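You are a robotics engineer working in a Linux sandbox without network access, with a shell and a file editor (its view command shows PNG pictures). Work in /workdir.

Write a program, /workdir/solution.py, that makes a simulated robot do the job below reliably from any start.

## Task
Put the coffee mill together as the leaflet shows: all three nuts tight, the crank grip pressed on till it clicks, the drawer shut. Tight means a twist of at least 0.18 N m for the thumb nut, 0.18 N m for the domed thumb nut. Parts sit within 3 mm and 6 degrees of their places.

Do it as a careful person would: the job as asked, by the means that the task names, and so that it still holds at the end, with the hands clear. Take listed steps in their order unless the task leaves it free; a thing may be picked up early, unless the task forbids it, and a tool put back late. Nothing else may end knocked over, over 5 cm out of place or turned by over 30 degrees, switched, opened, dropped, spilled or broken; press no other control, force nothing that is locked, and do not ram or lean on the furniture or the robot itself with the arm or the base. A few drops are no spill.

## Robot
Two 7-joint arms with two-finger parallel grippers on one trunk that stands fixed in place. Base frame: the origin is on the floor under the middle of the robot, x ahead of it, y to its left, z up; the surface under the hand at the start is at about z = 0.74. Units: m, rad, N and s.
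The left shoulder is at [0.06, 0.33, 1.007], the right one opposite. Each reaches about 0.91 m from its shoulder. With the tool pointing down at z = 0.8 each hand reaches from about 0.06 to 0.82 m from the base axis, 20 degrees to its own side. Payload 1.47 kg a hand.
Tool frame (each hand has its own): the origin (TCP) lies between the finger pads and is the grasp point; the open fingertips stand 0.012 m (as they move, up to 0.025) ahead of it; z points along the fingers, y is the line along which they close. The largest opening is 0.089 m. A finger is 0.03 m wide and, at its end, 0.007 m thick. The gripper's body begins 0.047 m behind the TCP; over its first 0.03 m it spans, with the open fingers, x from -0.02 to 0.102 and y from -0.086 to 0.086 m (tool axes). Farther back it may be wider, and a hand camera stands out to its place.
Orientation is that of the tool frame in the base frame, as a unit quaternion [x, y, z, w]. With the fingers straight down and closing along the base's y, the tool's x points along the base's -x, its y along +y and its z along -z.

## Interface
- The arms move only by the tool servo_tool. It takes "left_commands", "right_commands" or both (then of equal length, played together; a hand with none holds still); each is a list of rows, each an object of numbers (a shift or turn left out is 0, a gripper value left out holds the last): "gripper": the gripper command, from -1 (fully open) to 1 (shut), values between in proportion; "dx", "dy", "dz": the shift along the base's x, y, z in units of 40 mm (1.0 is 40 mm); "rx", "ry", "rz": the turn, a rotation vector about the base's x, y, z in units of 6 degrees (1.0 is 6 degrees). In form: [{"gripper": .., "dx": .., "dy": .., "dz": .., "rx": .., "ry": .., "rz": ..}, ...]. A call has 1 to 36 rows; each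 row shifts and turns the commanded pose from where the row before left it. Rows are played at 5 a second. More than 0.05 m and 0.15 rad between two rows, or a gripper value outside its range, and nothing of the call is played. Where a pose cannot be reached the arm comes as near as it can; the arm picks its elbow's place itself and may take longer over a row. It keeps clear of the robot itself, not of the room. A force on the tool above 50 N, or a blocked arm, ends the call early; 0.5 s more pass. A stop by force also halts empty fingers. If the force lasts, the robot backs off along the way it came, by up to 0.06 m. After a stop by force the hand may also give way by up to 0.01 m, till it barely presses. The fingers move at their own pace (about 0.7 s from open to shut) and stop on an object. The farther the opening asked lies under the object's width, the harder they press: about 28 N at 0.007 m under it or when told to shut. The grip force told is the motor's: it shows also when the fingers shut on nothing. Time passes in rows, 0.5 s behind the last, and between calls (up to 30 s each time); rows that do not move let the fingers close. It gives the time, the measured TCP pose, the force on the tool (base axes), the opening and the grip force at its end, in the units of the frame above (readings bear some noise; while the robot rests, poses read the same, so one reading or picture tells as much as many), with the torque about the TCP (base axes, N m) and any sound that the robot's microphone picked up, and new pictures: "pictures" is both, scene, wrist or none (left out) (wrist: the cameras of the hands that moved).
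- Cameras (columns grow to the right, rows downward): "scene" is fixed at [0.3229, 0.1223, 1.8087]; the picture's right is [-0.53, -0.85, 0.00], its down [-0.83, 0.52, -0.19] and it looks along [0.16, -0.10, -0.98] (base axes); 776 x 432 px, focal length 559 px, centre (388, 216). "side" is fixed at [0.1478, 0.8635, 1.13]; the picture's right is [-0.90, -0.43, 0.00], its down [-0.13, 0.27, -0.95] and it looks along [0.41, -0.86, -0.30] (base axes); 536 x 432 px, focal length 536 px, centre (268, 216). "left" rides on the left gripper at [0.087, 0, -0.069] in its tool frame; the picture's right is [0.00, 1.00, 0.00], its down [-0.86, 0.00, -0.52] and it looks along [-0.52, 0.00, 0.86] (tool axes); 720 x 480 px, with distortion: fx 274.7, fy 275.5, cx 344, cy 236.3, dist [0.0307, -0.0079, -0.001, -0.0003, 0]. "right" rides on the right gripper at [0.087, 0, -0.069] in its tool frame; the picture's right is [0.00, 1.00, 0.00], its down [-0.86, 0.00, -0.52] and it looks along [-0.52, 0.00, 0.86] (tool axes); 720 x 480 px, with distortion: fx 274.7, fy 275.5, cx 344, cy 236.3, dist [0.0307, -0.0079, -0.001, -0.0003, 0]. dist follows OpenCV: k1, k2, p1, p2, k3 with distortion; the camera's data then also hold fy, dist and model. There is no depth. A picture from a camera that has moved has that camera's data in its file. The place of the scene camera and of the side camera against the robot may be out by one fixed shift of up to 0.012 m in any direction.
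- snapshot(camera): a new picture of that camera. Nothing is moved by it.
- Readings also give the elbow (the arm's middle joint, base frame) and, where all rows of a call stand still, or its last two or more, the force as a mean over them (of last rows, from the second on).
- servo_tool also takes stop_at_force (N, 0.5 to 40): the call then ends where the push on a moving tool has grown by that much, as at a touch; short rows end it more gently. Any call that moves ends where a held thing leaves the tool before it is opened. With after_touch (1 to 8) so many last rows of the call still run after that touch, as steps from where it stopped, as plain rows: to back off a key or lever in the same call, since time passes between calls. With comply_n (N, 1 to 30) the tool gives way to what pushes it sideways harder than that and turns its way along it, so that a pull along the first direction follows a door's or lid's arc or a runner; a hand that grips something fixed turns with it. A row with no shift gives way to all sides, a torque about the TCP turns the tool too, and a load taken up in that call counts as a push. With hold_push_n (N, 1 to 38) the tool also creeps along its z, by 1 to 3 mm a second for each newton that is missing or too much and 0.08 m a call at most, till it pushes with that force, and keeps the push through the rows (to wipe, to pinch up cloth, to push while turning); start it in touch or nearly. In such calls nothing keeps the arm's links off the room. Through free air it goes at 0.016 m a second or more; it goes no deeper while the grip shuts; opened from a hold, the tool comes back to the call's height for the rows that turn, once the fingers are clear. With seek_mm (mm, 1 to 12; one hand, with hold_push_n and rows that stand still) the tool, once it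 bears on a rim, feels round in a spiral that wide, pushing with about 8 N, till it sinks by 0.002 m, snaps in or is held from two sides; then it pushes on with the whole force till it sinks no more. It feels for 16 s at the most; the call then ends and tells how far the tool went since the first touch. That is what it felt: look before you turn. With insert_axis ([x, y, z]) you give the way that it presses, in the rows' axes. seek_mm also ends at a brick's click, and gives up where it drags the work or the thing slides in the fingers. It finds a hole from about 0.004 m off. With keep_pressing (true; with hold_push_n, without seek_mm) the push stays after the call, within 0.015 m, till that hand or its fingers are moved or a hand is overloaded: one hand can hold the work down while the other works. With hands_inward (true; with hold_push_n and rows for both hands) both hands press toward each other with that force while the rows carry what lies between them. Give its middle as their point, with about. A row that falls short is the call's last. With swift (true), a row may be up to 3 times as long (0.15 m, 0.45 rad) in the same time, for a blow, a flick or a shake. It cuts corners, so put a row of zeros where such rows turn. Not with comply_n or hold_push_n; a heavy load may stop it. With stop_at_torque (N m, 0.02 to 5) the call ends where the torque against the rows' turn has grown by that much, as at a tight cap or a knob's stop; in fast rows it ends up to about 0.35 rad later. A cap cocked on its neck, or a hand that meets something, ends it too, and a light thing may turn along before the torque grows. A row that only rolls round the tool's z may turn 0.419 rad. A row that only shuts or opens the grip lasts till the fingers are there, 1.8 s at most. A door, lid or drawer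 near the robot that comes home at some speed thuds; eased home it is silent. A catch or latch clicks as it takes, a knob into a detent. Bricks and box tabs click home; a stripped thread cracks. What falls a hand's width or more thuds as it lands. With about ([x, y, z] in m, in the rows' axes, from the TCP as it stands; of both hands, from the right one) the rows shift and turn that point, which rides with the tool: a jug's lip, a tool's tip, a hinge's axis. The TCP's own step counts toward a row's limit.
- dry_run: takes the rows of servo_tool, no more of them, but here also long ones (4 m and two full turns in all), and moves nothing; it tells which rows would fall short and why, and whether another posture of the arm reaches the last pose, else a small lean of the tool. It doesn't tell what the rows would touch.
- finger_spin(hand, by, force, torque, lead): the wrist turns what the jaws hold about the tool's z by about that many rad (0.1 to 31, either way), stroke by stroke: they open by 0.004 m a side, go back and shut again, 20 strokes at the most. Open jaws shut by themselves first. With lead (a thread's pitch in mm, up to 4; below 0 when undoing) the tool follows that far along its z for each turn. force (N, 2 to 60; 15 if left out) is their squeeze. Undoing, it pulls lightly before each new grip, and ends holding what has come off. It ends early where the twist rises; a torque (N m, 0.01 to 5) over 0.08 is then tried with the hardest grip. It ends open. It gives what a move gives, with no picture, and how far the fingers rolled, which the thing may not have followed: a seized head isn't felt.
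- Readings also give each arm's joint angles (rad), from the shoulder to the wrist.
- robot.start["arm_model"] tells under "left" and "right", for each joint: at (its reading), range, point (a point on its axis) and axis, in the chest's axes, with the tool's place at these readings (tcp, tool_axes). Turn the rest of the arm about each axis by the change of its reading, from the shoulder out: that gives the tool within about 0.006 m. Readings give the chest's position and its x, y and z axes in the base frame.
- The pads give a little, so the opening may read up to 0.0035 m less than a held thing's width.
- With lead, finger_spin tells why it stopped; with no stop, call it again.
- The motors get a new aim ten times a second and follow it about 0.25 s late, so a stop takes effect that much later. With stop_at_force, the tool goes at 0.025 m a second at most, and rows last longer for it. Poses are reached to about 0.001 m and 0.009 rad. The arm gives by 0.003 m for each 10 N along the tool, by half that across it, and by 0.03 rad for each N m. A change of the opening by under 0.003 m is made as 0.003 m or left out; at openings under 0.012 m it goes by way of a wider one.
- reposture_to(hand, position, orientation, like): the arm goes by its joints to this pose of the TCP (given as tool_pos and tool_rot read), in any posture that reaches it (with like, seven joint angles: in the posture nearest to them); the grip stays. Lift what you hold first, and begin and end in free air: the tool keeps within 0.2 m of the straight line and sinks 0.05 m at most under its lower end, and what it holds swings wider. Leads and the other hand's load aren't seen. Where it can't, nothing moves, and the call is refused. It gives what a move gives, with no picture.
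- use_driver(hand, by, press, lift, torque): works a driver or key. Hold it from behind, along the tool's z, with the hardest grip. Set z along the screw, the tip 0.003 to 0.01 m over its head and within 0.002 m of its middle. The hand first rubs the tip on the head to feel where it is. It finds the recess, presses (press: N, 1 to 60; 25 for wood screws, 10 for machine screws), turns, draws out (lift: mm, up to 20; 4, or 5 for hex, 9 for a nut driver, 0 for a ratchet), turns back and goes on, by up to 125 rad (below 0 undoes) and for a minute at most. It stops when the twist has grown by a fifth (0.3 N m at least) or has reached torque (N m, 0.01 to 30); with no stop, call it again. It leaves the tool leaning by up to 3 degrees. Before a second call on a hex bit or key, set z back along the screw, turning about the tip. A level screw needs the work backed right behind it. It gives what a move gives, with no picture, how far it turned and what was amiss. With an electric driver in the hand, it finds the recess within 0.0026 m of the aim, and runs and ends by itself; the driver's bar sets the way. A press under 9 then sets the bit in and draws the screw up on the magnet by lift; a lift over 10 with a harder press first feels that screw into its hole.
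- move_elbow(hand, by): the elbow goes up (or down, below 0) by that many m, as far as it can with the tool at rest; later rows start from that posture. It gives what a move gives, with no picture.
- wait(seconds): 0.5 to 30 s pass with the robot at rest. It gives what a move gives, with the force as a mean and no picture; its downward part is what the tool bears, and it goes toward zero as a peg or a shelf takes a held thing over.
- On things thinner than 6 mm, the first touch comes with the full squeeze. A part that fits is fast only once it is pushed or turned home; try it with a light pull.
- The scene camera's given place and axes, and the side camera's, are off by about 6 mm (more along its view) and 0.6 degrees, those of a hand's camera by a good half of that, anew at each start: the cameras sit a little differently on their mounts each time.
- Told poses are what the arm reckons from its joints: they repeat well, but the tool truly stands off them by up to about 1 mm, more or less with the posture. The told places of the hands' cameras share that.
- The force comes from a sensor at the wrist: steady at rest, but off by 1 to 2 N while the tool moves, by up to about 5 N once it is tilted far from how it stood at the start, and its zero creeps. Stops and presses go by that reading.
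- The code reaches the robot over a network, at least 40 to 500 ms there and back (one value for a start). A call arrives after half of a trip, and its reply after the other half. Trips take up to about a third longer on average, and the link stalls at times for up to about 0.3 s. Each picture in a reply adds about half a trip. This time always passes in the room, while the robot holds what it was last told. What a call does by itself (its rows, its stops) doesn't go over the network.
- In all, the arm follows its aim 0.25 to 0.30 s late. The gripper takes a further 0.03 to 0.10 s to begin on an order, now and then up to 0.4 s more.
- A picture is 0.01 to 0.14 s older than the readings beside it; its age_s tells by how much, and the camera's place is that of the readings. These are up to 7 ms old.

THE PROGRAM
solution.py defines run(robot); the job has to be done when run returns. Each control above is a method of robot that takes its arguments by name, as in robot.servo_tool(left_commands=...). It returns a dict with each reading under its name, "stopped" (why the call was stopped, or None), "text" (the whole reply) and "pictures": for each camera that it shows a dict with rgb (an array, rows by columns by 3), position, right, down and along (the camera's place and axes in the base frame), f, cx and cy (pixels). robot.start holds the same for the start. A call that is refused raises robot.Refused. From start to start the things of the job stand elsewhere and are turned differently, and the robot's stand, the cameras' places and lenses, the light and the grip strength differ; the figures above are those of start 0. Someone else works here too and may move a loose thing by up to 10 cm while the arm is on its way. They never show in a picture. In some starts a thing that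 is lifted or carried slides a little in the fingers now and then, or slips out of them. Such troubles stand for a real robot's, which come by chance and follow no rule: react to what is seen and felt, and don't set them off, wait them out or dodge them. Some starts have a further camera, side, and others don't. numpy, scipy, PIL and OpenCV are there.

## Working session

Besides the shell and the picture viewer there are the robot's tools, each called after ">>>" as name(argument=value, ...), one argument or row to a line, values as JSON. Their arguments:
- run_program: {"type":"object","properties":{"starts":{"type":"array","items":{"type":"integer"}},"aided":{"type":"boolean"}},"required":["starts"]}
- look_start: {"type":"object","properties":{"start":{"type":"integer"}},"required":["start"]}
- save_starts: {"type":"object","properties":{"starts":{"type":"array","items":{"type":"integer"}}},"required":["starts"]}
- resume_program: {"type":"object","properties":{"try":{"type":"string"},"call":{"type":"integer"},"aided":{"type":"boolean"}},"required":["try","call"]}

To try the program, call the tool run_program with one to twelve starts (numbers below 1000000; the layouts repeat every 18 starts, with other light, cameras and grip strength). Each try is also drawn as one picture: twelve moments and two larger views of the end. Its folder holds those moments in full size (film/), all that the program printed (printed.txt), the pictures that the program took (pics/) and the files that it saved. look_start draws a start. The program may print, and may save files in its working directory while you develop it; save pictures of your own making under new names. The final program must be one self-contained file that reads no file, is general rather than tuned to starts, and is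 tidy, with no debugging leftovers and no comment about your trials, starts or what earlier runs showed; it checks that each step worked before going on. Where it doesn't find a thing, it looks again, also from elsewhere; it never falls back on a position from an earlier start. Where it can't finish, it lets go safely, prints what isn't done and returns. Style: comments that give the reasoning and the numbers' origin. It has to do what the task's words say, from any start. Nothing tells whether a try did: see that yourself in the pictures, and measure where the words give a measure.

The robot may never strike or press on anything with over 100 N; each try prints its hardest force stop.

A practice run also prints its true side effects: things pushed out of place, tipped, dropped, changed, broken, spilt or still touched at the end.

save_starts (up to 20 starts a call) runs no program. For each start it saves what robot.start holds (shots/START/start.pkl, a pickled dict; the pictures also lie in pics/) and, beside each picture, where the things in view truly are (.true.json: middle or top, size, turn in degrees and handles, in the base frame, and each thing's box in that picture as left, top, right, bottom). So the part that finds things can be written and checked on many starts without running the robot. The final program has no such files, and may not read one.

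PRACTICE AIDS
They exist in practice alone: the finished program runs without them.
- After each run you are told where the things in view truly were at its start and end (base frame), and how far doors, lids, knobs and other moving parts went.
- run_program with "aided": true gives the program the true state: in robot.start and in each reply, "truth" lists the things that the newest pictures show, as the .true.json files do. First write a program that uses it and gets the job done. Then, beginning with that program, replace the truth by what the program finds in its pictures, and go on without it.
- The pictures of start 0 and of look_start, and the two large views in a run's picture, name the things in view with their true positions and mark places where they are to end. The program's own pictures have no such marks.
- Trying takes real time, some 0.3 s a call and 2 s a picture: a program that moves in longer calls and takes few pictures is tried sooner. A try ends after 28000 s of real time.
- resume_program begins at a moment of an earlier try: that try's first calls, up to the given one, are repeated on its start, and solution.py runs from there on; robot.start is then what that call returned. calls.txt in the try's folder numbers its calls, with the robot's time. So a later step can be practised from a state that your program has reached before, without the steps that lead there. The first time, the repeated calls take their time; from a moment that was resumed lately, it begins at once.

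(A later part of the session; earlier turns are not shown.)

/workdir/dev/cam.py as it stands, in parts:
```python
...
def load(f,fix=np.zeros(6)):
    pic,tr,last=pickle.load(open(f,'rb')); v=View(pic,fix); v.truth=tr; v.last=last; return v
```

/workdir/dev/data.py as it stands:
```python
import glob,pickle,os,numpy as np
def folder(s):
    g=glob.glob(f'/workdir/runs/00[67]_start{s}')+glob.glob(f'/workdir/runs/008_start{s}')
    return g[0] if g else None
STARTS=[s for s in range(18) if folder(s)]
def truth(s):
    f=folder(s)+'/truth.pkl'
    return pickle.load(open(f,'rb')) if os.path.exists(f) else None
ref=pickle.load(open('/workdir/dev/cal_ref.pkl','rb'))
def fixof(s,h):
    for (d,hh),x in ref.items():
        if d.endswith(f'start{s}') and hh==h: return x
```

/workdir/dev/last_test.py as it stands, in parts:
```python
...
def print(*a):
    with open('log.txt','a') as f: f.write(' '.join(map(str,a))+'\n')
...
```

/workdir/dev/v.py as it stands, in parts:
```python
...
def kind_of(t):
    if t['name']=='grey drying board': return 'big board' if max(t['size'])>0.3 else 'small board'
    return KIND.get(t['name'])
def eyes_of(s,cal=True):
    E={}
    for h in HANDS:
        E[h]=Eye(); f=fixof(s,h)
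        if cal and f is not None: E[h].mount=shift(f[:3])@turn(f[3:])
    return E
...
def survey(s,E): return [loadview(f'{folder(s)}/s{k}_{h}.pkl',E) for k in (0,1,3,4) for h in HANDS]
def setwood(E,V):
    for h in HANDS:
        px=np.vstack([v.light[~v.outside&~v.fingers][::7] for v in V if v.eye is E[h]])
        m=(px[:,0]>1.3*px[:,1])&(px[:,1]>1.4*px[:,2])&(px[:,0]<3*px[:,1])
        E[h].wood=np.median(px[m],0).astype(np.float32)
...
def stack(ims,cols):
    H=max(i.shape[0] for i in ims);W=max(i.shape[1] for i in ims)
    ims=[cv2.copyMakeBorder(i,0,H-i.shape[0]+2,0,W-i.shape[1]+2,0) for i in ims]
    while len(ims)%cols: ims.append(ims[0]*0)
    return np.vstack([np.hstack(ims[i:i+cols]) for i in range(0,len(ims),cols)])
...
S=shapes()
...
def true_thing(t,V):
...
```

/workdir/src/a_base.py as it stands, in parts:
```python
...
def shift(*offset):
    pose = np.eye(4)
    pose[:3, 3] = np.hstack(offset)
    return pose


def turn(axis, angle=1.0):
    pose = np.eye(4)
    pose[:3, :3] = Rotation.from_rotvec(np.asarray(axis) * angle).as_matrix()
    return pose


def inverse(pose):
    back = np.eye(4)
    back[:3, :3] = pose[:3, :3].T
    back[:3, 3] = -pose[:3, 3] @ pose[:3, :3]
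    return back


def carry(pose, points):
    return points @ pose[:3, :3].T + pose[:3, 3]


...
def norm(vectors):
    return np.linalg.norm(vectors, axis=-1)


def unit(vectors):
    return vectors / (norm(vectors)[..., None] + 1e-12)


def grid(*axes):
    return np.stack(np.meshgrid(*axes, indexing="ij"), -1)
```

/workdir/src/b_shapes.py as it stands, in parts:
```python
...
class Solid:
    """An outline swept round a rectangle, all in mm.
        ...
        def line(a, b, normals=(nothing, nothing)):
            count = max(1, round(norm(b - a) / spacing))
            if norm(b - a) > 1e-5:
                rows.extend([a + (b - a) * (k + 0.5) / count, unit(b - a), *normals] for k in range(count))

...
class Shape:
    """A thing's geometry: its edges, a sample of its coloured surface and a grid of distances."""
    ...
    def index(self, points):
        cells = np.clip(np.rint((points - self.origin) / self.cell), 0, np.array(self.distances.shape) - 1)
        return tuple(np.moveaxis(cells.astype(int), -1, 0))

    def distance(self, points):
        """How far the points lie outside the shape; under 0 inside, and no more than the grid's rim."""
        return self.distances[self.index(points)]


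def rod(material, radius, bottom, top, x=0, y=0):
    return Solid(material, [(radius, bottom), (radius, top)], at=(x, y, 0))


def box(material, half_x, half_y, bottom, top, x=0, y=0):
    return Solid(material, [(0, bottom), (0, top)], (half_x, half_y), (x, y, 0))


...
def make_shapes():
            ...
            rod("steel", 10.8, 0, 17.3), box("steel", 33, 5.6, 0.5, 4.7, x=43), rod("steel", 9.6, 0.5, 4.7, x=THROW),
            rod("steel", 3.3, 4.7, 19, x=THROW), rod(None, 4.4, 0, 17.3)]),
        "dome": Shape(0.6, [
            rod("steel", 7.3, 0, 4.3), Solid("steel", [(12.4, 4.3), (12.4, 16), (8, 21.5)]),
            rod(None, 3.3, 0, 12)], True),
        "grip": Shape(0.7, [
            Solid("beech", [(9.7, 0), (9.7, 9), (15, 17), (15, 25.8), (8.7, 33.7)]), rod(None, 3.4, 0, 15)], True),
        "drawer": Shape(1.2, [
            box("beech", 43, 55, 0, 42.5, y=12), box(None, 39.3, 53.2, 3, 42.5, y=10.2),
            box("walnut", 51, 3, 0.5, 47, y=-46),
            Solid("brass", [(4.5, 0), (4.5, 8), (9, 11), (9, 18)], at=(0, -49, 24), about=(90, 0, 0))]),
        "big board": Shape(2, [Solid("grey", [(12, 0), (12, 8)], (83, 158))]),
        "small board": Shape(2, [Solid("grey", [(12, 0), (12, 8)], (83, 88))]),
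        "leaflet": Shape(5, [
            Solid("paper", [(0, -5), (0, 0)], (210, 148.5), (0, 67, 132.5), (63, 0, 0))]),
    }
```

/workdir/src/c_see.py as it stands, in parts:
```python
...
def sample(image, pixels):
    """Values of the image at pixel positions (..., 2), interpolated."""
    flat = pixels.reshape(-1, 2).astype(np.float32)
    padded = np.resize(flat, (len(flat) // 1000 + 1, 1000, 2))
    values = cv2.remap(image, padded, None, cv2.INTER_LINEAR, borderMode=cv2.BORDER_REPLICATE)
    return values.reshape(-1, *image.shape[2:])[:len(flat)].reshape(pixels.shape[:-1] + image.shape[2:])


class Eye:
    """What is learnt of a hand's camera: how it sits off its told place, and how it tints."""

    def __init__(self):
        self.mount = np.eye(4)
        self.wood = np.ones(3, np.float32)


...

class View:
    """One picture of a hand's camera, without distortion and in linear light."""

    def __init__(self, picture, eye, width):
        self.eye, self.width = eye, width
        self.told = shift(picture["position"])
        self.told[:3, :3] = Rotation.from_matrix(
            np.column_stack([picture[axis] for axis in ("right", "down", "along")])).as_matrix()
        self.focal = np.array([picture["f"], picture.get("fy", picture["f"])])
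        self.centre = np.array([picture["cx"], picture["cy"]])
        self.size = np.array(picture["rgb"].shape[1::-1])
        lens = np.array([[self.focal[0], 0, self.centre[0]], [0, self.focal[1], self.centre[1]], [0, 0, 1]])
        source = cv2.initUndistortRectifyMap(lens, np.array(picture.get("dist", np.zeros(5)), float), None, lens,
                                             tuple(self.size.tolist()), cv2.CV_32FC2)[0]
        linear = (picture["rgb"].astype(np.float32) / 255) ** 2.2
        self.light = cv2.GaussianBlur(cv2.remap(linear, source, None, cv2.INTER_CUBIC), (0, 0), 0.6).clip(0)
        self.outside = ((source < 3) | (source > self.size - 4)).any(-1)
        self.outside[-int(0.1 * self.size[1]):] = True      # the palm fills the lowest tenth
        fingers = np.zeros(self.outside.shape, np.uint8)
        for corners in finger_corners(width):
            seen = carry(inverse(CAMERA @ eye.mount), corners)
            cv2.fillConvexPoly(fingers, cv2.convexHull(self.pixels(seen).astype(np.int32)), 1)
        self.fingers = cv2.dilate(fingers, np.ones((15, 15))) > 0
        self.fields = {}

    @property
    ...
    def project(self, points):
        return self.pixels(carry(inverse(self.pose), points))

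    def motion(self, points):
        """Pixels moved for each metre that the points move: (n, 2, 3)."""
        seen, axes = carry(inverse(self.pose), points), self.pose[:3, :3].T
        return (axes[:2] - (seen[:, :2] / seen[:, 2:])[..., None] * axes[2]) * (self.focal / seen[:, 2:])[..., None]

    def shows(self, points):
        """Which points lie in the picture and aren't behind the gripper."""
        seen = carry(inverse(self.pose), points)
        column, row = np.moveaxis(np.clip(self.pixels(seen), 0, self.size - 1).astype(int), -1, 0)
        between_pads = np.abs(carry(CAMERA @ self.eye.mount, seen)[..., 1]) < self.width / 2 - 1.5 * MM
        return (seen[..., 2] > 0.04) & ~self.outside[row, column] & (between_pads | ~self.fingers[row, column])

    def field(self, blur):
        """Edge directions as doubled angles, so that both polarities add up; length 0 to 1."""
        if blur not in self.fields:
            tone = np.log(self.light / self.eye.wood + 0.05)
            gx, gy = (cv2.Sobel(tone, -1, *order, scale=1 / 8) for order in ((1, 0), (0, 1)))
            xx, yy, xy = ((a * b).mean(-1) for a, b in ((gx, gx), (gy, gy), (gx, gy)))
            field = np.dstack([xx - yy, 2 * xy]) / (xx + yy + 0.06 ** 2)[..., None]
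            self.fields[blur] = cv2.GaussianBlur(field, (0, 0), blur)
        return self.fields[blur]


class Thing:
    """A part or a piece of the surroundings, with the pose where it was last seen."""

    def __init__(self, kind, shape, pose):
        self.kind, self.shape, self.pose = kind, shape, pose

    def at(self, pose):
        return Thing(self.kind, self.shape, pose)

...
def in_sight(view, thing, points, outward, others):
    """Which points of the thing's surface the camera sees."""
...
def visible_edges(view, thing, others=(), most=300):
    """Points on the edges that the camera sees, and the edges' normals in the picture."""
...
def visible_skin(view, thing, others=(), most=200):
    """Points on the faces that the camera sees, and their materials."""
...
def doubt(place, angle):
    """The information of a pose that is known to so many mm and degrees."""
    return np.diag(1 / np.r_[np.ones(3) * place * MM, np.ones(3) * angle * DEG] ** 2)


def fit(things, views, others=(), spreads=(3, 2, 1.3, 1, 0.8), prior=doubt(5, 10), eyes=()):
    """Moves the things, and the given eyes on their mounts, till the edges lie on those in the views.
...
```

View /workdir/view/c.png

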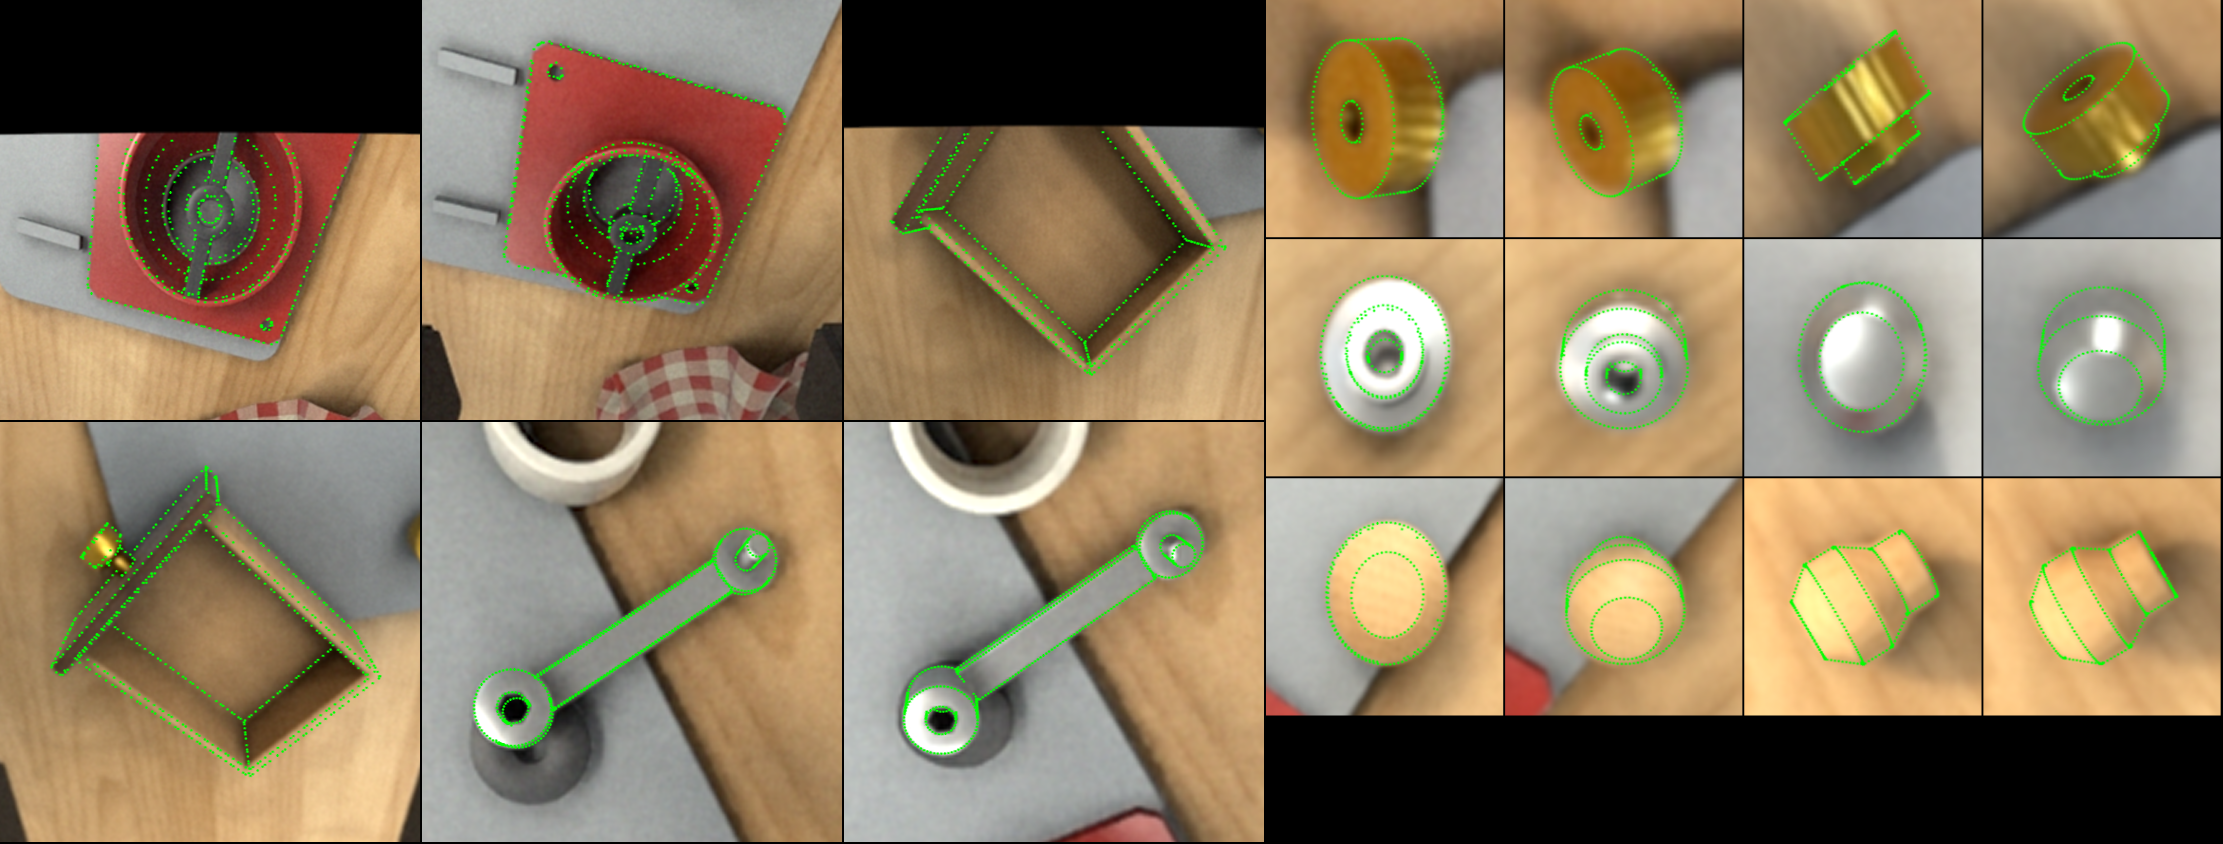

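```bash
cd /workdir; sed -i 's/box("beech", 43, 55, 0, 42.5, y=12), box(None, 39.3, 53.2, 3, 42.5, y=10.2)/box("beech", 43, 54.8, 0, 40, y=11.8), box(None, 39.7, 53.2, 2.5, 40, y=10.2)/; s/box("walnut", 51, 3, 0.5, 47, y=-46)/box("walnut", 50.8, 2.8, 0.5, 46, y=-45.8)/' src/b_shapes.py; python dev/dims.py drawer &
cat > /tmp/t2.py <<'EOF'
exec(open('/workdir/dev/v.py').read())
import collections
acc=collections.defaultdict(list); P={}
def feat(c):
    l=np.log(c+0.02); return np.c_[l.mean(-1),l[:,0]-l[:,1],l[:,1]-l[:,2]]
for s in STARTS:
    if not truth(s): continue
    E=eyes_of(s); V=survey(s,E); setwood(E,V)
    T=[true_thing(t,V) for t in truth(s) if kind_of(t)]
    for th in T: fit([th],V,[o for o in T if o is not th],prior=doubt(1,3))
    P[s]=[(th.kind,th.pose) for th in T]
    for v in V:
        for th in T:
            p,m=visible_skin(v,th,[o for o in T if o is not th],most=400)
            c=sample(v.light,v.project(p))/v.eye.wood
            for k in set(m): acc[th.kind,k].append(feat(c[m==k]))
        g=grid(np.arange(0.42,0.75,0.01),np.arange(-0.35,0.55,0.01),[0.74]).reshape(-1,3); g=g[v.shows(g)]
        g=g[in_sight(v,T[0],g,Z*1,T)&np.all([t.distance(g+Z*0.004)>0.004 for t in T],0)]
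        acc['table','wood'].append(feat(sample(v.light,v.project(g))/v.eye.wood))
pickle.dump(P,open('/workdir/dev/poses.pkl','wb'))
for k,a in acc.items():
    a=np.vstack(a); q=np.percentile(a,[5,25,50,75,95],axis=0)
    print(k[0][:7],k[1],len(a),' | '.join(' '.join(f'{x:.2f}' for x in q[:,i]) for i in range(3)))
EOF
python /tmp/t2.py; wait
```

```text
## drawer 15 bias [-0.1 -0.  -1.3  0.6] sd [0.4 0.7 0.3 0.6]
x-48.6,0.5:+0.3,-0.4(0.7) x-48.6,46:-0.0,-0.0(0.8) x-43,0.5:+0.5,-0.8(0.3) x-43,2.5:+0.2,-1.3(0.5) x-43,40:+0.1,+0.6(0.4) x-43,46:+0.2,+1.1(0.6) x63.4,2.5:+0.2,-0.3(0.5) x63.4,40:-0.3,-0.4(0.7) x66.6,-0:-0.4,+0.1(0.7) x66.6,40:-0.3,-0.9(0.5) y39.7,2.5:+0.7,-0.3(0.4) y39.7,40:+0.2,-0.9(0.8) y43,0:+0.4,-0.2(0.7) y43,40:+0.5,-0.6(0.6) y50.8,0.5:+0.1,+1.1(0.8) y50.8,46:+0.0,+0.3(0.7) z39.7,-43:+0.7,+0.1(0.3) z39.7,63.4:+0.4,-0.1(0.4) z43,-43:+0.0,+0.9(0.5) z43,66.6:-0.5,-0.3(0.5) z50.8,-48.6:-0.2,+0.5(0.7) z50.8,-43:+0.3,+0.2(0.7)
body iron 298 -3.83 -3.29 -2.53 -1.95 -1.17 | -0.48 -0.40 -0.28 -0.08 0.00 | -0.81 -0.70 -0.60 -0.36 -0.06
body walnut 8838 -3.18 -2.19 -1.54 -1.18 -0.48 | -0.11 0.10 0.19 0.29 0.41 | -0.55 -0.28 -0.13 0.06 0.22
ring ceramic 10924 -1.13 -0.39 0.18 0.69 1.20 | -0.46 -0.42 -0.39 -0.34 -0.20 | -0.68 -0.62 -0.57 -0.52 -0.38
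bush white 6819 -1.30 -0.30 0.43 0.88 1.27 | -0.51 -0.47 -0.43 -0.38 -0.27 | -0.75 -0.68 -0.64 -0.58 -0.45
drawer walnut 899 -3.38 -3.00 -2.52 -1.88 -1.14 | -0.16 0.08 0.21 0.31 0.45 | -0.56 -0.28 0.06 0.22 0.35
drawer brass 92 -3.49 -2.63 -1.82 -1.44 -0.74 | -0.14 -0.02 0.12 0.23 0.35 | -0.08 0.26 0.64 1.09 1.72
drawer beech 5203 -2.55 -1.52 -0.96 -0.51 0.09 | 0.00 0.07 0.12 0.19 0.33 | -0.09 0.03 0.10 0.20 0.40
nut brass 18406 -2.26 -1.62 -1.18 -0.59 0.64 | -0.26 -0.04 0.06 0.14 0.45 | -0.14 0.67 1.22 1.56 1.88
big boa grey 10505 -1.20 -0.18 0.11 0.30 0.57 | -0.57 -0.54 -0.52 -0.47 -0.29 | -0.85 -0.81 -0.79 -0.75 -0.65
small b grey 11918 -0.97 -0.29 0.02 0.27 0.51 | -0.59 -0.56 -0.53 -0.50 -0.37 | -0.89 -0.83 -0.81 -0.78 -0.64
leaflet paper 2049 -1.60 0.34 0.95 1.11 1.40 | -0.46 -0.43 -0.41 -0.36 0.68 | -0.70 -0.66 -0.63 -0.61 -0.42
table wood 117074 -0.83 -0.20 0.11 0.39 0.75 | -0.30 -0.07 -0.01 0.04 0.13 | -0.54 -0.09 -0.02 0.05 0.16
spindle steel 11541 -1.04 -0.65 -0.38 0.06 0.97 | -0.51 -0.45 -0.35 -0.17 -0.02 | -0.81 -0.74 -0.63 -0.40 -0.10
hopper iron 413 -3.07 -2.41 -2.06 -1.75 -1.19 | -0.44 -0.36 -0.27 -0.04 0.38 | -0.76 -0.72 -0.68 -0.63 -0.47
hopper red 6895 -3.24 -2.38 -1.71 -1.31 -0.55 | 0.40 1.09 1.46 1.71 2.04 | -0.68 -0.55 -0.45 -0.29 -0.05
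washer black 10741 -2.73 -2.02 -1.71 -1.25 -0.73 | -0.50 -0.45 -0.42 -0.36 -0.18 | -0.82 -0.75 -0.72 -0.67 -0.45
crank steel 9108 -1.11 -0.30 0.18 0.85 1.50 | -0.54 -0.50 -0.47 -0.43 -0.22 | -0.81 -0.77 -0.74 -0.70 -0.47
dome steel 8374 -1.12 -0.62 -0.23 0.46 1.41 | -0.54 -0.48 -0.43 -0.30 -0.04 | -0.82 -0.76 -0.71 -0.60 -0.13
grip beech 8448 -1.70 -0.66 -0.05 0.31 0.64 | -0.11 -0.01 0.04 0.10 0.20 | -0.27 -0.04 0.04 0.11 0.22
```

```bash
cd /workdir; sed -i 's/box("beech", 43, 54.8, 0, 40, y=11.8), box(None, 39.7, 53.2, 2.5, 40, y=10.2)/box("beech", 43.2, 54.7, 0, 39.2, y=11.7), box(None, 40, 53.2, 2.5, 39.2, y=10.2)/' src/b_shapes.py
cat > /tmp/t2.py <<'EOF'
exec(open('/workdir/dev/v.py').read())
P=pickle.load(open('dev/poses.pkl','rb')); ims=[]
for s in (0,2,3,6,9,12):
    E=eyes_of(s); V=survey(s,E); setwood(E,V)
    T=[p for k,p in P[s] if k=='big board'][0]
    if T[1,1]<0: T=T@turn(Z,np.pi)
    g=grid(np.arange(-100,100,0.8)*MM,np.arange(-175,175,0.8)*MM,[0.016])[:,:,0]; W=carry(T,g)
    a=np.stack([np.where(v.shows(W)[...,None],sample(v.light,v.project(W))/v.eye.wood,np.nan) for v in V if v.hand=='right'])
    im=(np.nan_to_num(np.nanmean(a,0))*[0.5,0.3,0.13]).clip(0,1)**0.45*255; im=im.astype(np.uint8)[:,:,::-1].copy()
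    for x in range(-100,101,20): cv2.line(im,(0,int((x+100)/0.8)),(999,int((x+100)/0.8)),(255,0,0) if x else (0,0,255),1)
    for y in range(-160,161,20): cv2.line(im,(int((y+175)/0.8),0),(int((y+175)/0.8),999),(255,0,0) if y else (0,0,255),1)
    ims.append(im)
cv2.imwrite('view/a.png',stack(ims,3))
EOF
python /tmp/t2.py 2>&1 | grep -v -i warn | tail -3
```

```text
(no output)
```

View /workdir/view/a.png

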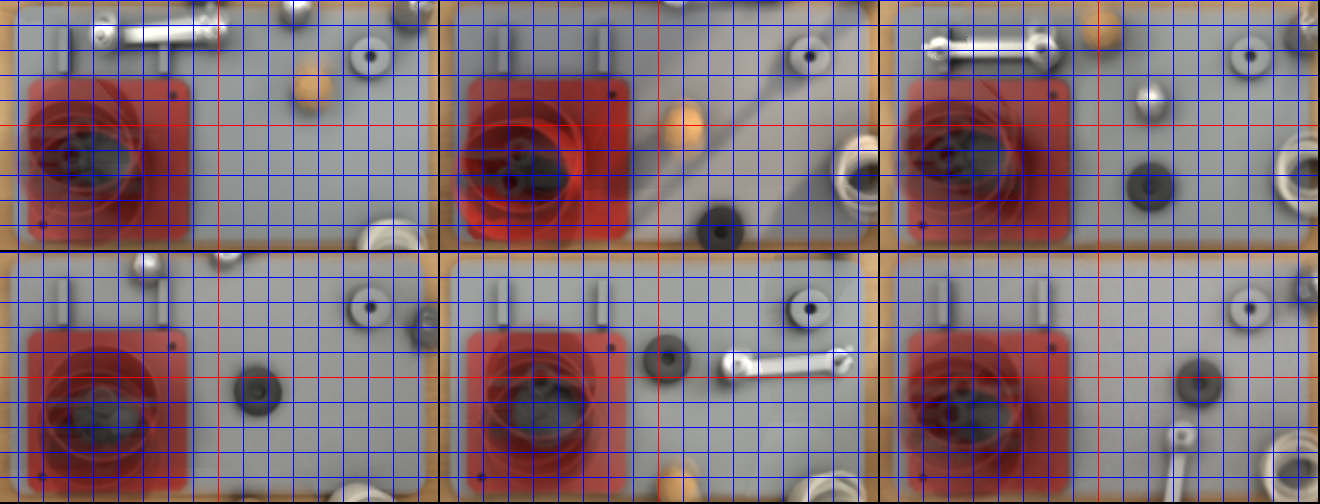

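```bash
cd /workdir; python - <<'EOF'
f='src/b_shapes.py'; s=open(f).read()
s=s.replace('''        "big board": Shape(2, [Solid("grey", [(12, 0), (12, 8)], (83, 158))]),''','''        "big board": Shape(2, [
            Solid("grey", [(12, 0), (12, 8)], (83, 158)), rod("grey", 16, 8, 17, -55, 122),
            rod(None, 4.5, 8, 17, -55, 122), *(box("grey", 18, 3, 8, 15, -60, y) for y in (-124, -44))]),''')
open(f,'w').write(s)
f='src/c_see.py'; s=open(f).read()
s=s.replace('''class View:''','''# Each material's usual colour and its spread, against the table's wood under the same light:
# the logarithms of brightness, of red over green and of green over blue.
COLOURS = {
    "wood": ((0.1, 0, 0), (0.7, 0.11, 0.13)), "beech": ((-0.3, 0.07, 0.07), (0.9, 0.12, 0.16)),
    "walnut": ((-1.9, 0.18, -0.1), (0.6, 0.2, 0.3)), "red": ((-1.7, 1.45, -0.43), (0.9, 0.4, 0.3)),
    "brass": ((-1.0, 0.07, 1.25), (1.0, 0.25, 0.45)), "steel": ((-0.1, -0.4, -0.66), (0.9, 0.2, 0.24)),
    "iron": ((-2.3, -0.3, -0.62), (0.9, 0.25, 0.25)), "black": ((-1.7, -0.41, -0.7), (0.55, 0.16, 0.18)),
    "ceramic": ((0.4, -0.38, -0.56), (0.8, 0.11, 0.12)), "white": ((0.6, -0.42, -0.63), (0.8, 0.11, 0.12)),
    "grey": ((0.05, -0.5, -0.78), (0.6, 0.13, 0.13)), "paper": ((0.95, -0.41, -0.63), (0.5, 0.11, 0.11)),
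}


class View:''')
s=s.replace('''        self.fields = {}
''','''        self.fields, self.likenesses = {}, {}
''')
s=s.replace('''        return self.fields[blur]
''','''        return self.fields[blur]

    def likeness(self, material):
        """How much each pixel looks like the material, from 0 to 1."""
        if material not in self.likenesses:
            mixes = np.array([[1 / 3, 1 / 3, 1 / 3], [1, -1, 0], [0, 1, -1]], np.float32)
            usual, spread = np.array(COLOURS[material], np.float32)
            off = (cv2.transform(np.log(self.light / self.eye.wood + 0.02), mixes) - usual) / spread
            self.likenesses[material] = 1 / (1 + ((off ** 2).sum(-1) / 6) ** 2)
        return self.likenesses[material]
''')
open(f,'w').write(s)
EOF
cat > src/d_find.py <<'EOF'


# ---------------------------------------------------------------- finding things

def doubled(normals):
    return np.column_stack([normals[:, 0] ** 2 - normals[:, 1] ** 2, 2 * normals[:, 0] * normals[:, 1]])


def match(thing, views, others, blur=0.7, offsets=np.zeros((1, 3)), most=300):
    """How well the thing's edges and colours agree with the views, for each of some shifts of it.

    Edge directions agree from -1 to 1, with 0 by chance; colours from 0 to 1. A wrong colour
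    cuts the result down to a fifth.
    """
    def looked_up(view, image, points):
        pixels = view.project(points)[:, None] + offsets @ view.motion(points).transpose(0, 2, 1)
        return sample(image, pixels)

    edges, colours, edge_count, colour_count = np.zeros(len(offsets)), np.zeros(len(offsets)), 0, 0
    for view in views:
        points, normals = visible_edges(view, thing, others, most)
        if len(points) < 8:
            continue
        edges += np.einsum("npk,nk->p", looked_up(view, view.field(blur), points), doubled(normals))
        edge_count += len(points)
        points, materials = visible_skin(view, thing, others, most)
        for material in set(materials):
            colours += looked_up(view, view.likeness(material), points[materials == material]).sum(0)
        colour_count += len(points)
    # The counts are padded, so that a thing that barely shows can't score well by luck.
    return edges / (edge_count + most / 5) * (0.2 + 0.8 * colours / (colour_count + 1))


def headings(step):
    return [turn(Z, angle * DEG) for angle in np.arange(0, 360, step)]


def postures(kind):
    """The ways in which a thing may rest: flat, propped on an edge, on its side or upside down."""
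    def leaning(angle, step):
        return [around @ turn(Y, angle * DEG) for around in headings(step)]

    if kind == "spindle":       # lying, it rests on its cone and its tip
        return [np.eye(4)] + leaning(93, 6) + leaning(98, 6)
    if kind in ("ring", "washer", "bush"):
        return [np.eye(4)] + leaning(20, 60) + leaning(50, 40) + leaning(90, 20)[:9]
    if kind in ("nut", "dome", "grip"):
        return leaning(0, 360) + leaning(25, 60) + leaning(55, 36) + leaning(90, 22.5) + leaning(130, 45) \
            + leaning(180, 360)
    if kind == "leaflet":       # it faces the robot
        return [turn(Z, angle * DEG) for angle in range(-130, -49, 4)]
    return headings(4 if "board" in kind else 6)


# For each kind: its telling material, the middle of a patch of it and that patch's radius, in mm.
MARKS = {
    "body": ("walnut", (0, 0, 70), 60), "hopper": ("red", (0, 0, 10), 55), "leaflet": ("paper", (0, 35, 70), 120),
    "big board": ("grey", (0, 0, 8), 120), "small board": ("grey", (0, 0, 8), 90),
    "drawer": ("walnut", (0, -46, 25), 15), "spindle": ("steel", (0, 0, 14), 14), "crank": ("steel", (0, 0, 10), 10),
    "ring": ("ceramic", (0, 0, 12), 22), "washer": ("black", (0, 0, 4), 16), "grip": ("beech", (0, 0, 17), 14),
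    "dome": ("steel", (0, 0, 11), 12), "nut": ("brass", (0, 0, 9), 11), "bush": ("white", (0, 0, 6), 8),
}
MAP_CELL = 4 * MM
MAP = grid(np.arange(0.2, 1.1, MAP_CELL), np.arange(-0.7, 0.85, MAP_CELL), [TABLE])[:, :, 0]


def from_above(views, images, height):
    """The images laid on a level plane and merged; the upper half counts, since things hide each other."""
    points = MAP + height * Z
    layers = np.sort([np.where(view.shows(points), sample(image, view.project(points)), -1)
                      for view, image in zip(views, images)], 0)[::-1]
    counted = np.maximum(((layers >= 0).sum(0) + 1) // 2, 2)
    return (layers.clip(0) * (np.arange(len(views))[:, None, None] < counted)).sum(0) / counted


def likely_places(kind, views, known, count):
    """Places on the table with the kind's colour and, if it is small, with edges all round."""
    material, mark, radius = MARKS[kind]
    height = (mark[2] + 4) * MM
    heat = from_above(views, [view.likeness(material) for view in views], height)
    for thing in known:
        if "board" not in thing.kind:
            heat[thing.distance(MAP + height * Z) < 3 * MM] = 0
    heat = ndimage.gaussian_filter(heat, 0.5 * radius * MM / MAP_CELL)
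    if radius < 30:
        # Edges of all directions cancel in the blurred field; wood grain and a board's rim don't.
        heat *= from_above(views, [cv2.GaussianBlur(norm(view.field(0.7)), (0, 0), 0.5 * radius)
                                   - norm(view.field(0.5 * radius)) for view in views], height)
    peaks = np.argwhere((heat == ndimage.maximum_filter(heat, 7)) & (heat > 0.1 * heat.max()))
    return MAP[tuple(peaks[np.argsort(-heat[tuple(peaks.T)])[:count]].T)]


def overlaps(thing, others, depth=3 * MM):
    points = carry(thing.pose, thing.shape.skin[:400])
    return any((other.distance(points) < -depth).mean() > 0.02 or other.distance(thing.middle) < -depth
               for other in others)


def search(thing, place, views, known, reach=None):
    """The thing's best pose near a place on the table, and its match."""
    _, mark, radius = MARKS[thing.kind]
    reach = reach or max(12, 0.7 * radius) * MM
    span = np.linspace(-reach, reach, 9 if radius < 30 else 25)
    offsets = grid(span, span, np.array([0, 8, 15] if radius < 30 else [0, 8]) * MM).reshape(-1, 3)
    blur = 1.5 if radius < 30 else 3
    views = [view for view in views if view.shows(place + mark[2] * MM * Z + grid(span, span, [0])).mean() > 0.3]
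    views = sorted(views, key=lambda view: norm(view.pose[:3, 3] - place))[:5]
    guesses = []
    for posture in postures(thing.kind):
        centre, lowest = carry(posture, np.array(mark) * MM), carry(posture, thing.shape.skin)[:, 2].min()
        pose = shift(place - (centre[0], centre[1], lowest)) @ posture
        scores = match(thing.at(pose), views, known, blur, offsets, most=100)
        guesses.append((scores.max(), thing.at(shift(offsets[scores.argmax()]) @ pose)))
    found = [(0, thing)]
    for _, guess in sorted(guesses, key=lambda guess: -guess[0])[:4]:
        fit([guess], views, known, (3 * blur, 2 * blur, 2, 1.3, 1))
        if not overlaps(guess, known):
            found.append((match(guess, views, known), guess))
    return max(found, key=lambda pair: pair[0])
EOF
cat > /tmp/t3.py <<'EOF'
exec(open('/workdir/dev/v.py').read())
P=pickle.load(open('dev/poses.pkl','rb'))
order=['body','hopper','leaflet','big board','small board','drawer','spindle','crank','ring','washer','grip','dome','nut','bush']
for s in list(P)[int(sys.argv[1])::2]:
    E=eyes_of(s,False); V=survey(s,E); setwood(E,V); known=[]; out=[]; t0=time.time()
    for k in order:
        if k=='drawer':
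            E2=eyes_of(s)
            for h in HANDS: E[h].mount=E2[h].mount
        pl=likely_places(k,V,known,30)
        for kk,p in P[s]:
            if kk!=k: continue
            m=carry(p,np.array(MARKS[k][1])*MM); d=norm((pl-m)[:,:2]); lim=max(15,MARKS[k][2]*0.8)*MM
            i=np.flatnonzero(d<lim); out.append(f"{k[:3]}{i[0]}/{d[i[0]]*1000:.0f}" if len(i) else f"{k[:3]}:MISS{d.argmin()}/{d.min()*1000:.0f}")
        known+=[Thing(k,S[k],p) for kk,p in P[s] if kk==k]
    print(s,' '.join(out),round(time.time()-t0))
EOF
export OMP_NUM_THREADS=1 OPENBLAS_NUM_THREADS=1; python /tmp/t3.py 0 > /tmp/o1 2>&1 & python /tmp/t3.py 1 >/tmp/o2 2>&1; wait; cat /tmp/o1 /tmp/o2
```

```text
0 bod:MISS1/50 hop0/35 lea:MISS0/129 big0/69 sma1/20 dra:MISS1/31 spi10/2 cra1/9 rin0/16 was0/8 gri4/6 dom2/8 nut0/0 nut1/7 bus0/4 5
2 bod0/39 hop0/30 lea:MISS4/104 big1/74 sma3/31 dra:MISS12/15 spi:MISS9/27 cra1/6 rin2/14 was2/2 gri2/4 dom2/6 nut1/8 nut0/1 bus0/7 5
4 bod0/47 hop0/31 lea4/83 big3/75 sma4/31 dra:MISS29/34 spi25/1 cra1/8 rin0/13 was2/8 gri4/10 dom1/9 nut0/9 nut1/1 bus0/1 5
6 bod1/48 hop0/33 lea:MISS4/96 big1/74 sma2/16 dra:MISS29/25 spi:MISS4/17 cra3/4 rin0/7 was0/6 gri:MISS0/18 dom2/8 nut0/3 nut1/3 bus0/3 5
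8 bod0/48 hop0/31 lea:MISS0/98 big0/74 sma1/33 dra:MISS16/17 spi3/12 cra1/7 rin0/12 was0/9 gri3/13 dom4/9 nut1/1 nut0/2 bus0/3 5
10 bod:MISS1/57 hop0/30 lea0/42 big0/71 sma1/29 dra10/15 spi9/5 cra5/5 rin2/15 was0/9 gri:MISS19/18 dom2/10 nut1/4 nut0/8 bus0/2 5
12 bod:MISS1/58 hop0/34 lea:MISS0/127 big0/67 sma0/21 dra5/3 spi2/3 cra1/4 rin0/13 was0/11 gri:MISS1/17 dom5/5 nut0/4 nut1/3 bus0/2 5
16 bod0/47 hop0/27 lea:MISS4/146 big1/75 sma2/21 dra1/12 spi:MISS3/18 cra1/12 rin0/10 was0/10 gri4/11 dom1/8 nut1/7 nut0/4 bus0/5 5
1 bod1/36 hop0/36 lea:MISS4/119 big0/67 sma1/33 dra6/14 spi0/13 cra1/4 rin0/11 was1/10 gri:MISS2/20 dom1/7 nut0/2 nut1/3 bus0/2 5
3 bod1/41 hop0/31 lea:MISS0/103 big0/75 sma1/37 dra13/5 spi8/6 cra2/4 rin1/13 was0/8 gri5/10 dom1/7 nut0/2 nut1/3 bus0/5 5
5 bod:MISS0/62 hop0/33 lea:MISS1/118 big0/75 sma2/54 dra:MISS3/35 spi:MISS8/16 cra0/7 rin0/11 was0/5 gri9/7 dom1/8 nut0/9 nut1/5 bus0/5 5
7 bod0/47 hop0/36 lea3/92 big0/74 sma1/22 dra0/10 spi5/6 cra:MISS1/16 rin0/12 was0/2 gri8/4 dom1/7 nut1/2 nut0/5 bus0/1 5
9 bod0/47 hop0/40 lea:MISS3/116 big0/71 sma1/19 dra:MISS17/20 spi18/3 cra0/6 rin0/11 was0/9 gri4/11 dom1/6 nut1/3 nut0/1 bus0/2 5
11 bod1/48 hop0/35 lea:MISS7/152 big0/72 sma1/12 dra8/8 spi2/13 cra1/1 rin0/18 was0/8 gri8/4 dom1/12 nut0/2 nut1/2 bus0/4 5
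13 bod1/44 hop0/40 lea:MISS1/112 big0/70 sma1/44 dra13/5 spi:MISS12/22 cra16/5 rin0/10 was0/13 gri10/6 dom2/8 nut1/8 nut0/7 bus0/2 5
17 bod:MISS1/53 hop0/37 lea:MISS2/110 big0/69 sma0/20 dra:MISS5/24 spi:MISS4/16 cra0/4 rin0/16 was0/9 gri6/4 dom0/8 nut0/1 nut1/5 bus0/1 5
```

```bash
cd /workdir; python - <<'EOF'
f='src/d_find.py'; s=open(f).read()
a=s.index('# For each kind: its telling'); b=s.index('def overlaps')
s=s[:a]+'''# For each kind a patch that tells it: material, middle and radius (mm). But for the boards and
# the leaflet the patch has a roundish outline from whichever side it is seen.
MARKS = {
    "body": ("walnut", (0, 0, 86), 26), "hopper": ("red", (0, 0, 48), 39), "drawer": ("beech", (0, 10, 36), 46),
    "spindle": ("steel", (0, 0, 13), 15), "crank": ("steel", (0, 0, 14), 11), "ring": ("ceramic", (0, 0, 18), 23),
    "washer": ("black", (0, 0, 5), 19), "grip": ("beech", (0, 0, 20), 15), "dome": ("steel", (0, 0, 12), 12),
    "nut": ("brass", (0, 0, 11), 12.5), "bush": ("white", (0, 0, 7), 9),
    "big board": ("grey", (0, 0, 8), 130), "small board": ("grey", (0, 0, 8), 95),
    "leaflet": ("paper", (0, 35, 70), 130),
}
MAP_CELL = 3 * MM
MAP = grid(np.arange(0.22, 1.05, MAP_CELL), np.arange(-0.65, 0.8, MAP_CELL), [TABLE])[:, :, 0]


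def from_above(view, image, height, hiding):
    """The image laid on a level plane, and where the view shows that plane past the hiding things."""
    hidden = np.zeros(image.shape[:2], np.uint8)
    for thing in hiding:
        cv2.fillConvexPoly(hidden, cv2.convexHull(view.project(carry(thing.pose, thing.shape.skin)).astype(np.int32)), 1)
    points = MAP + height * Z
    pixels = view.project(points)
    return sample(image, pixels), view.shows(points) & (sample(hidden, pixels) == 0)


def roundness(view, radius, height):
    """How well the edges round each place of the map run in a ring of that radius."""
    sizes = radius * view.focal[0] / carry(inverse(view.pose), MAP + height * Z)[..., 2].clip(0.08, 0.8)
    steps = np.rint(np.log(sizes) / math.log(1.25)).astype(int)
    result, pixels = np.zeros(MAP.shape[:2], np.float32), view.project(MAP + height * Z)
    shown = view.shows(MAP + height * Z)
    for step in np.unique(steps[shown]):
        chosen = shown & (steps == step)
        result[chosen] = sample(view.rings(1.25 ** step), pixels[chosen])
    return result


def likely_places(kind, views, known, count):
    """The places over the table where most views show the kind's patch."""
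    material, mark, radius = MARKS[kind]
    hiding = [thing for thing in known if "board" not in thing.kind]
    heats = []
    for height in np.array([0, 8] if radius < 50 else [0]) * MM + mark[2] * MM:
        colour, ring, seen = np.zeros((3, *MAP.shape[:2]))
        for view in views:
            likeness, shown = from_above(view, view.likeness(material), height, hiding)
            colour += likeness * shown
            ring += (roundness(view, radius * MM, height) if radius < 50 else 1) * shown
            seen += shown
        heats.append(ndimage.gaussian_filter(colour / (seen + 1), 0.6 * radius * MM / MAP_CELL) * ring / (seen + 1))
    heat = np.max(heats, 0)
    peaks = np.argwhere((heat == ndimage.maximum_filter(heat, int(radius / 2.5) + 3)) & (heat > 0.1 * heat.max()))
    return MAP[tuple(peaks[np.argsort(-heat[tuple(peaks.T)])[:count]].T)]


'''+s[b:]
s=s.replace('''        pixels = view.project(points)[:, None] + offsets @ view.motion(points).transpose(0, 2, 1)
        return sample(image, pixels)
''','''        return sample(image, view.pixels(carry(inverse(view.pose), points)[:, None] + offsets @ view.pose[:3, :3]))
''')
open(f,'w').write(s)
f='src/c_see.py'; s=open(f).read()
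s=s.replace('''        self.fields, self.likenesses = {}, {}
''','''        self.fields, self.likenesses, self.ring_maps = {}, {}, {}
''')
s=s.replace('''            self.fields[blur] = cv2.GaussianBlur(field, (0, 0), blur)
        return self.fields[blur]
''','''            field[self.outside] = 0
            self.fields[blur] = cv2.GaussianBlur(field, (0, 0), blur)
        return self.fields[blur]

    def rings(self, radius):
        """How well the edges round each pixel run in a ring of about that many pixels."""
        if radius not in self.ring_maps:
            span = np.arange(-int(1.6 * radius), int(1.6 * radius) + 1)
            way = grid(span, span)[..., ::-1]
            ring = np.exp(-0.5 * ((norm(way) / radius - 1.05) / 0.2) ** 2)
            kernel = doubled(unit(way)) * ring[..., None] / ring.sum()
            self.ring_maps[radius] = sum(cv2.filter2D(self.field(0.7)[..., k], -1, kernel[..., k]) for k in (0, 1))
        return self.ring_maps[radius]
''')
s=s.replace('''class Eye:''','''def doubled(ways):
    """Unit vectors at twice their angle, which makes opposite ways alike."""
    return np.stack([ways[..., 0] ** 2 - ways[..., 1] ** 2, 2 * ways[..., 0] * ways[..., 1]], -1)


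class Eye:''')
open(f,'w').write(s)
f='src/d_find.py'; s=open(f).read()
a=s.index('def doubled'); b=s.index('def match'); s=s[:a]+s[b:]
open(f,'w').write(s)
EOF
export OMP_NUM_THREADS=1 OPENBLAS_NUM_THREADS=1; python /tmp/t3.py 0 > /tmp/o1 2>&1 & python /tmp/t3.py 1 >/tmp/o2 2>&1; wait; cat /tmp/o1 /tmp/o2
```

```text
0 bod1/2 hop0/4 lea:MISS2/123 big0/72 sma1/38 dra0/5 spi5/5 cra3/3 rin0/1 was0/3 gri0/3 dom2/5 nut0/2 nut1/3 bus0/1 10
2 bod2/5 hop0/4 lea5/103 big1/89 sma3/29 dra0/5 spi12/3 cra1/2 rin0/1 was0/3 gri0/1 dom1/3 nut1/1 nut0/1 bus0/2 9
4 bod3/18 hop0/4 lea3/61 big3/74 sma5/30 dra0/15 spi5/3 cra5/2 rin0/2 was0/1 gri0/1 dom2/1 nut1/1 nut0/1 bus0/1 9
6 bod0/5 hop0/1 lea4/79 big0/67 sma2/16 dra0/18 spi2/5 cra2/2 rin0/5 was0/2 gri0/4 dom1/2 nut1/1 nut0/1 bus0/4 9
8 bod0/3 hop0/1 lea0/92 big0/70 sma1/43 dra0/16 spi5/4 cra6/2 rin0/3 was0/3 gri11/3 dom2/6 nut0/2 nut1/1 bus0/2 9
10 bod1/3 hop0/5 lea0/70 big0/80 sma1/34 dra0/8 spi2/3 cra2/4 rin0/2 was0/2 gri1/1 dom0/3 nut1/1 nut0/3 bus0/2 9
12 bod0/2 hop0/3 lea:MISS0/135 big0/83 sma1/18 dra0/9 spi6/9 cra1/1 rin0/1 was0/2 gri4/4 dom2/3 nut1/2 nut0/0 bus0/1 8
16 bod4/5 hop0/5 lea:MISS3/153 big1/69 sma0/31 dra0/6 spi7/4 cra3/2 rin0/1 was0/4 gri0/4 dom0/2 nut1/1 nut0/2 bus0/1 8
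1 bod2/12 hop0/5 lea:MISS3/107 big0/65 sma1/48 dra1/12 spi3/2 cra4/2 rin0/1 was0/3 gri0/3 dom1/2 nut1/2 nut0/1 bus0/2 10
3 bod1/7 hop0/5 lea:MISS0/104 big0/81 sma1/36 dra0/8 spi4/4 cra4/3 rin0/4 was0/2 gri0/1 dom0/4 nut0/1 nut1/1 bus0/1 9
5 bod0/4 hop0/2 lea:MISS2/107 big0/68 sma1/48 dra0/13 spi10/4 cra2/4 rin0/2 was0/0 gri0/3 dom1/3 nut0/1 nut1/1 bus0/1 10
7 bod1/2 hop0/6 lea2/101 big:MISS0/106 sma1/21 dra0/7 spi0/3 cra2/2 rin0/5 was0/0 gri0/1 dom1/1 nut1/2 nut0/1 bus0/2 9
9 bod2/3 hop0/4 lea:MISS3/111 big0/72 sma1/16 dra0/14 spi:MISS1/72 cra0/3 rin0/4 was0/3 gri0/2 dom1/2 nut1/2 nut0/1 bus0/3 9
11 bod0/5 hop0/4 lea:MISS7/153 big0/92 sma1/10 dra0/20 spi4/3 cra2/1 rin0/2 was0/1 gri0/1 dom1/2 nut1/2 nut0/1 bus0/2 8
13 bod3/3 hop0/1 lea:MISS1/105 big0/71 sma1/42 dra0/10 spi6/1 cra14/3 rin0/6 was0/1 gri0/1 dom2/2 nut0/1 nut1/2 bus0/1 8
17 bod0/6 hop0/2 lea2/103 big0/66 sma1/19 dra0/24 spi3/3 cra1/4 rin0/3 was0/1 gri0/1 dom0/3 nut0/1 nut1/2 bus0/0 8
```

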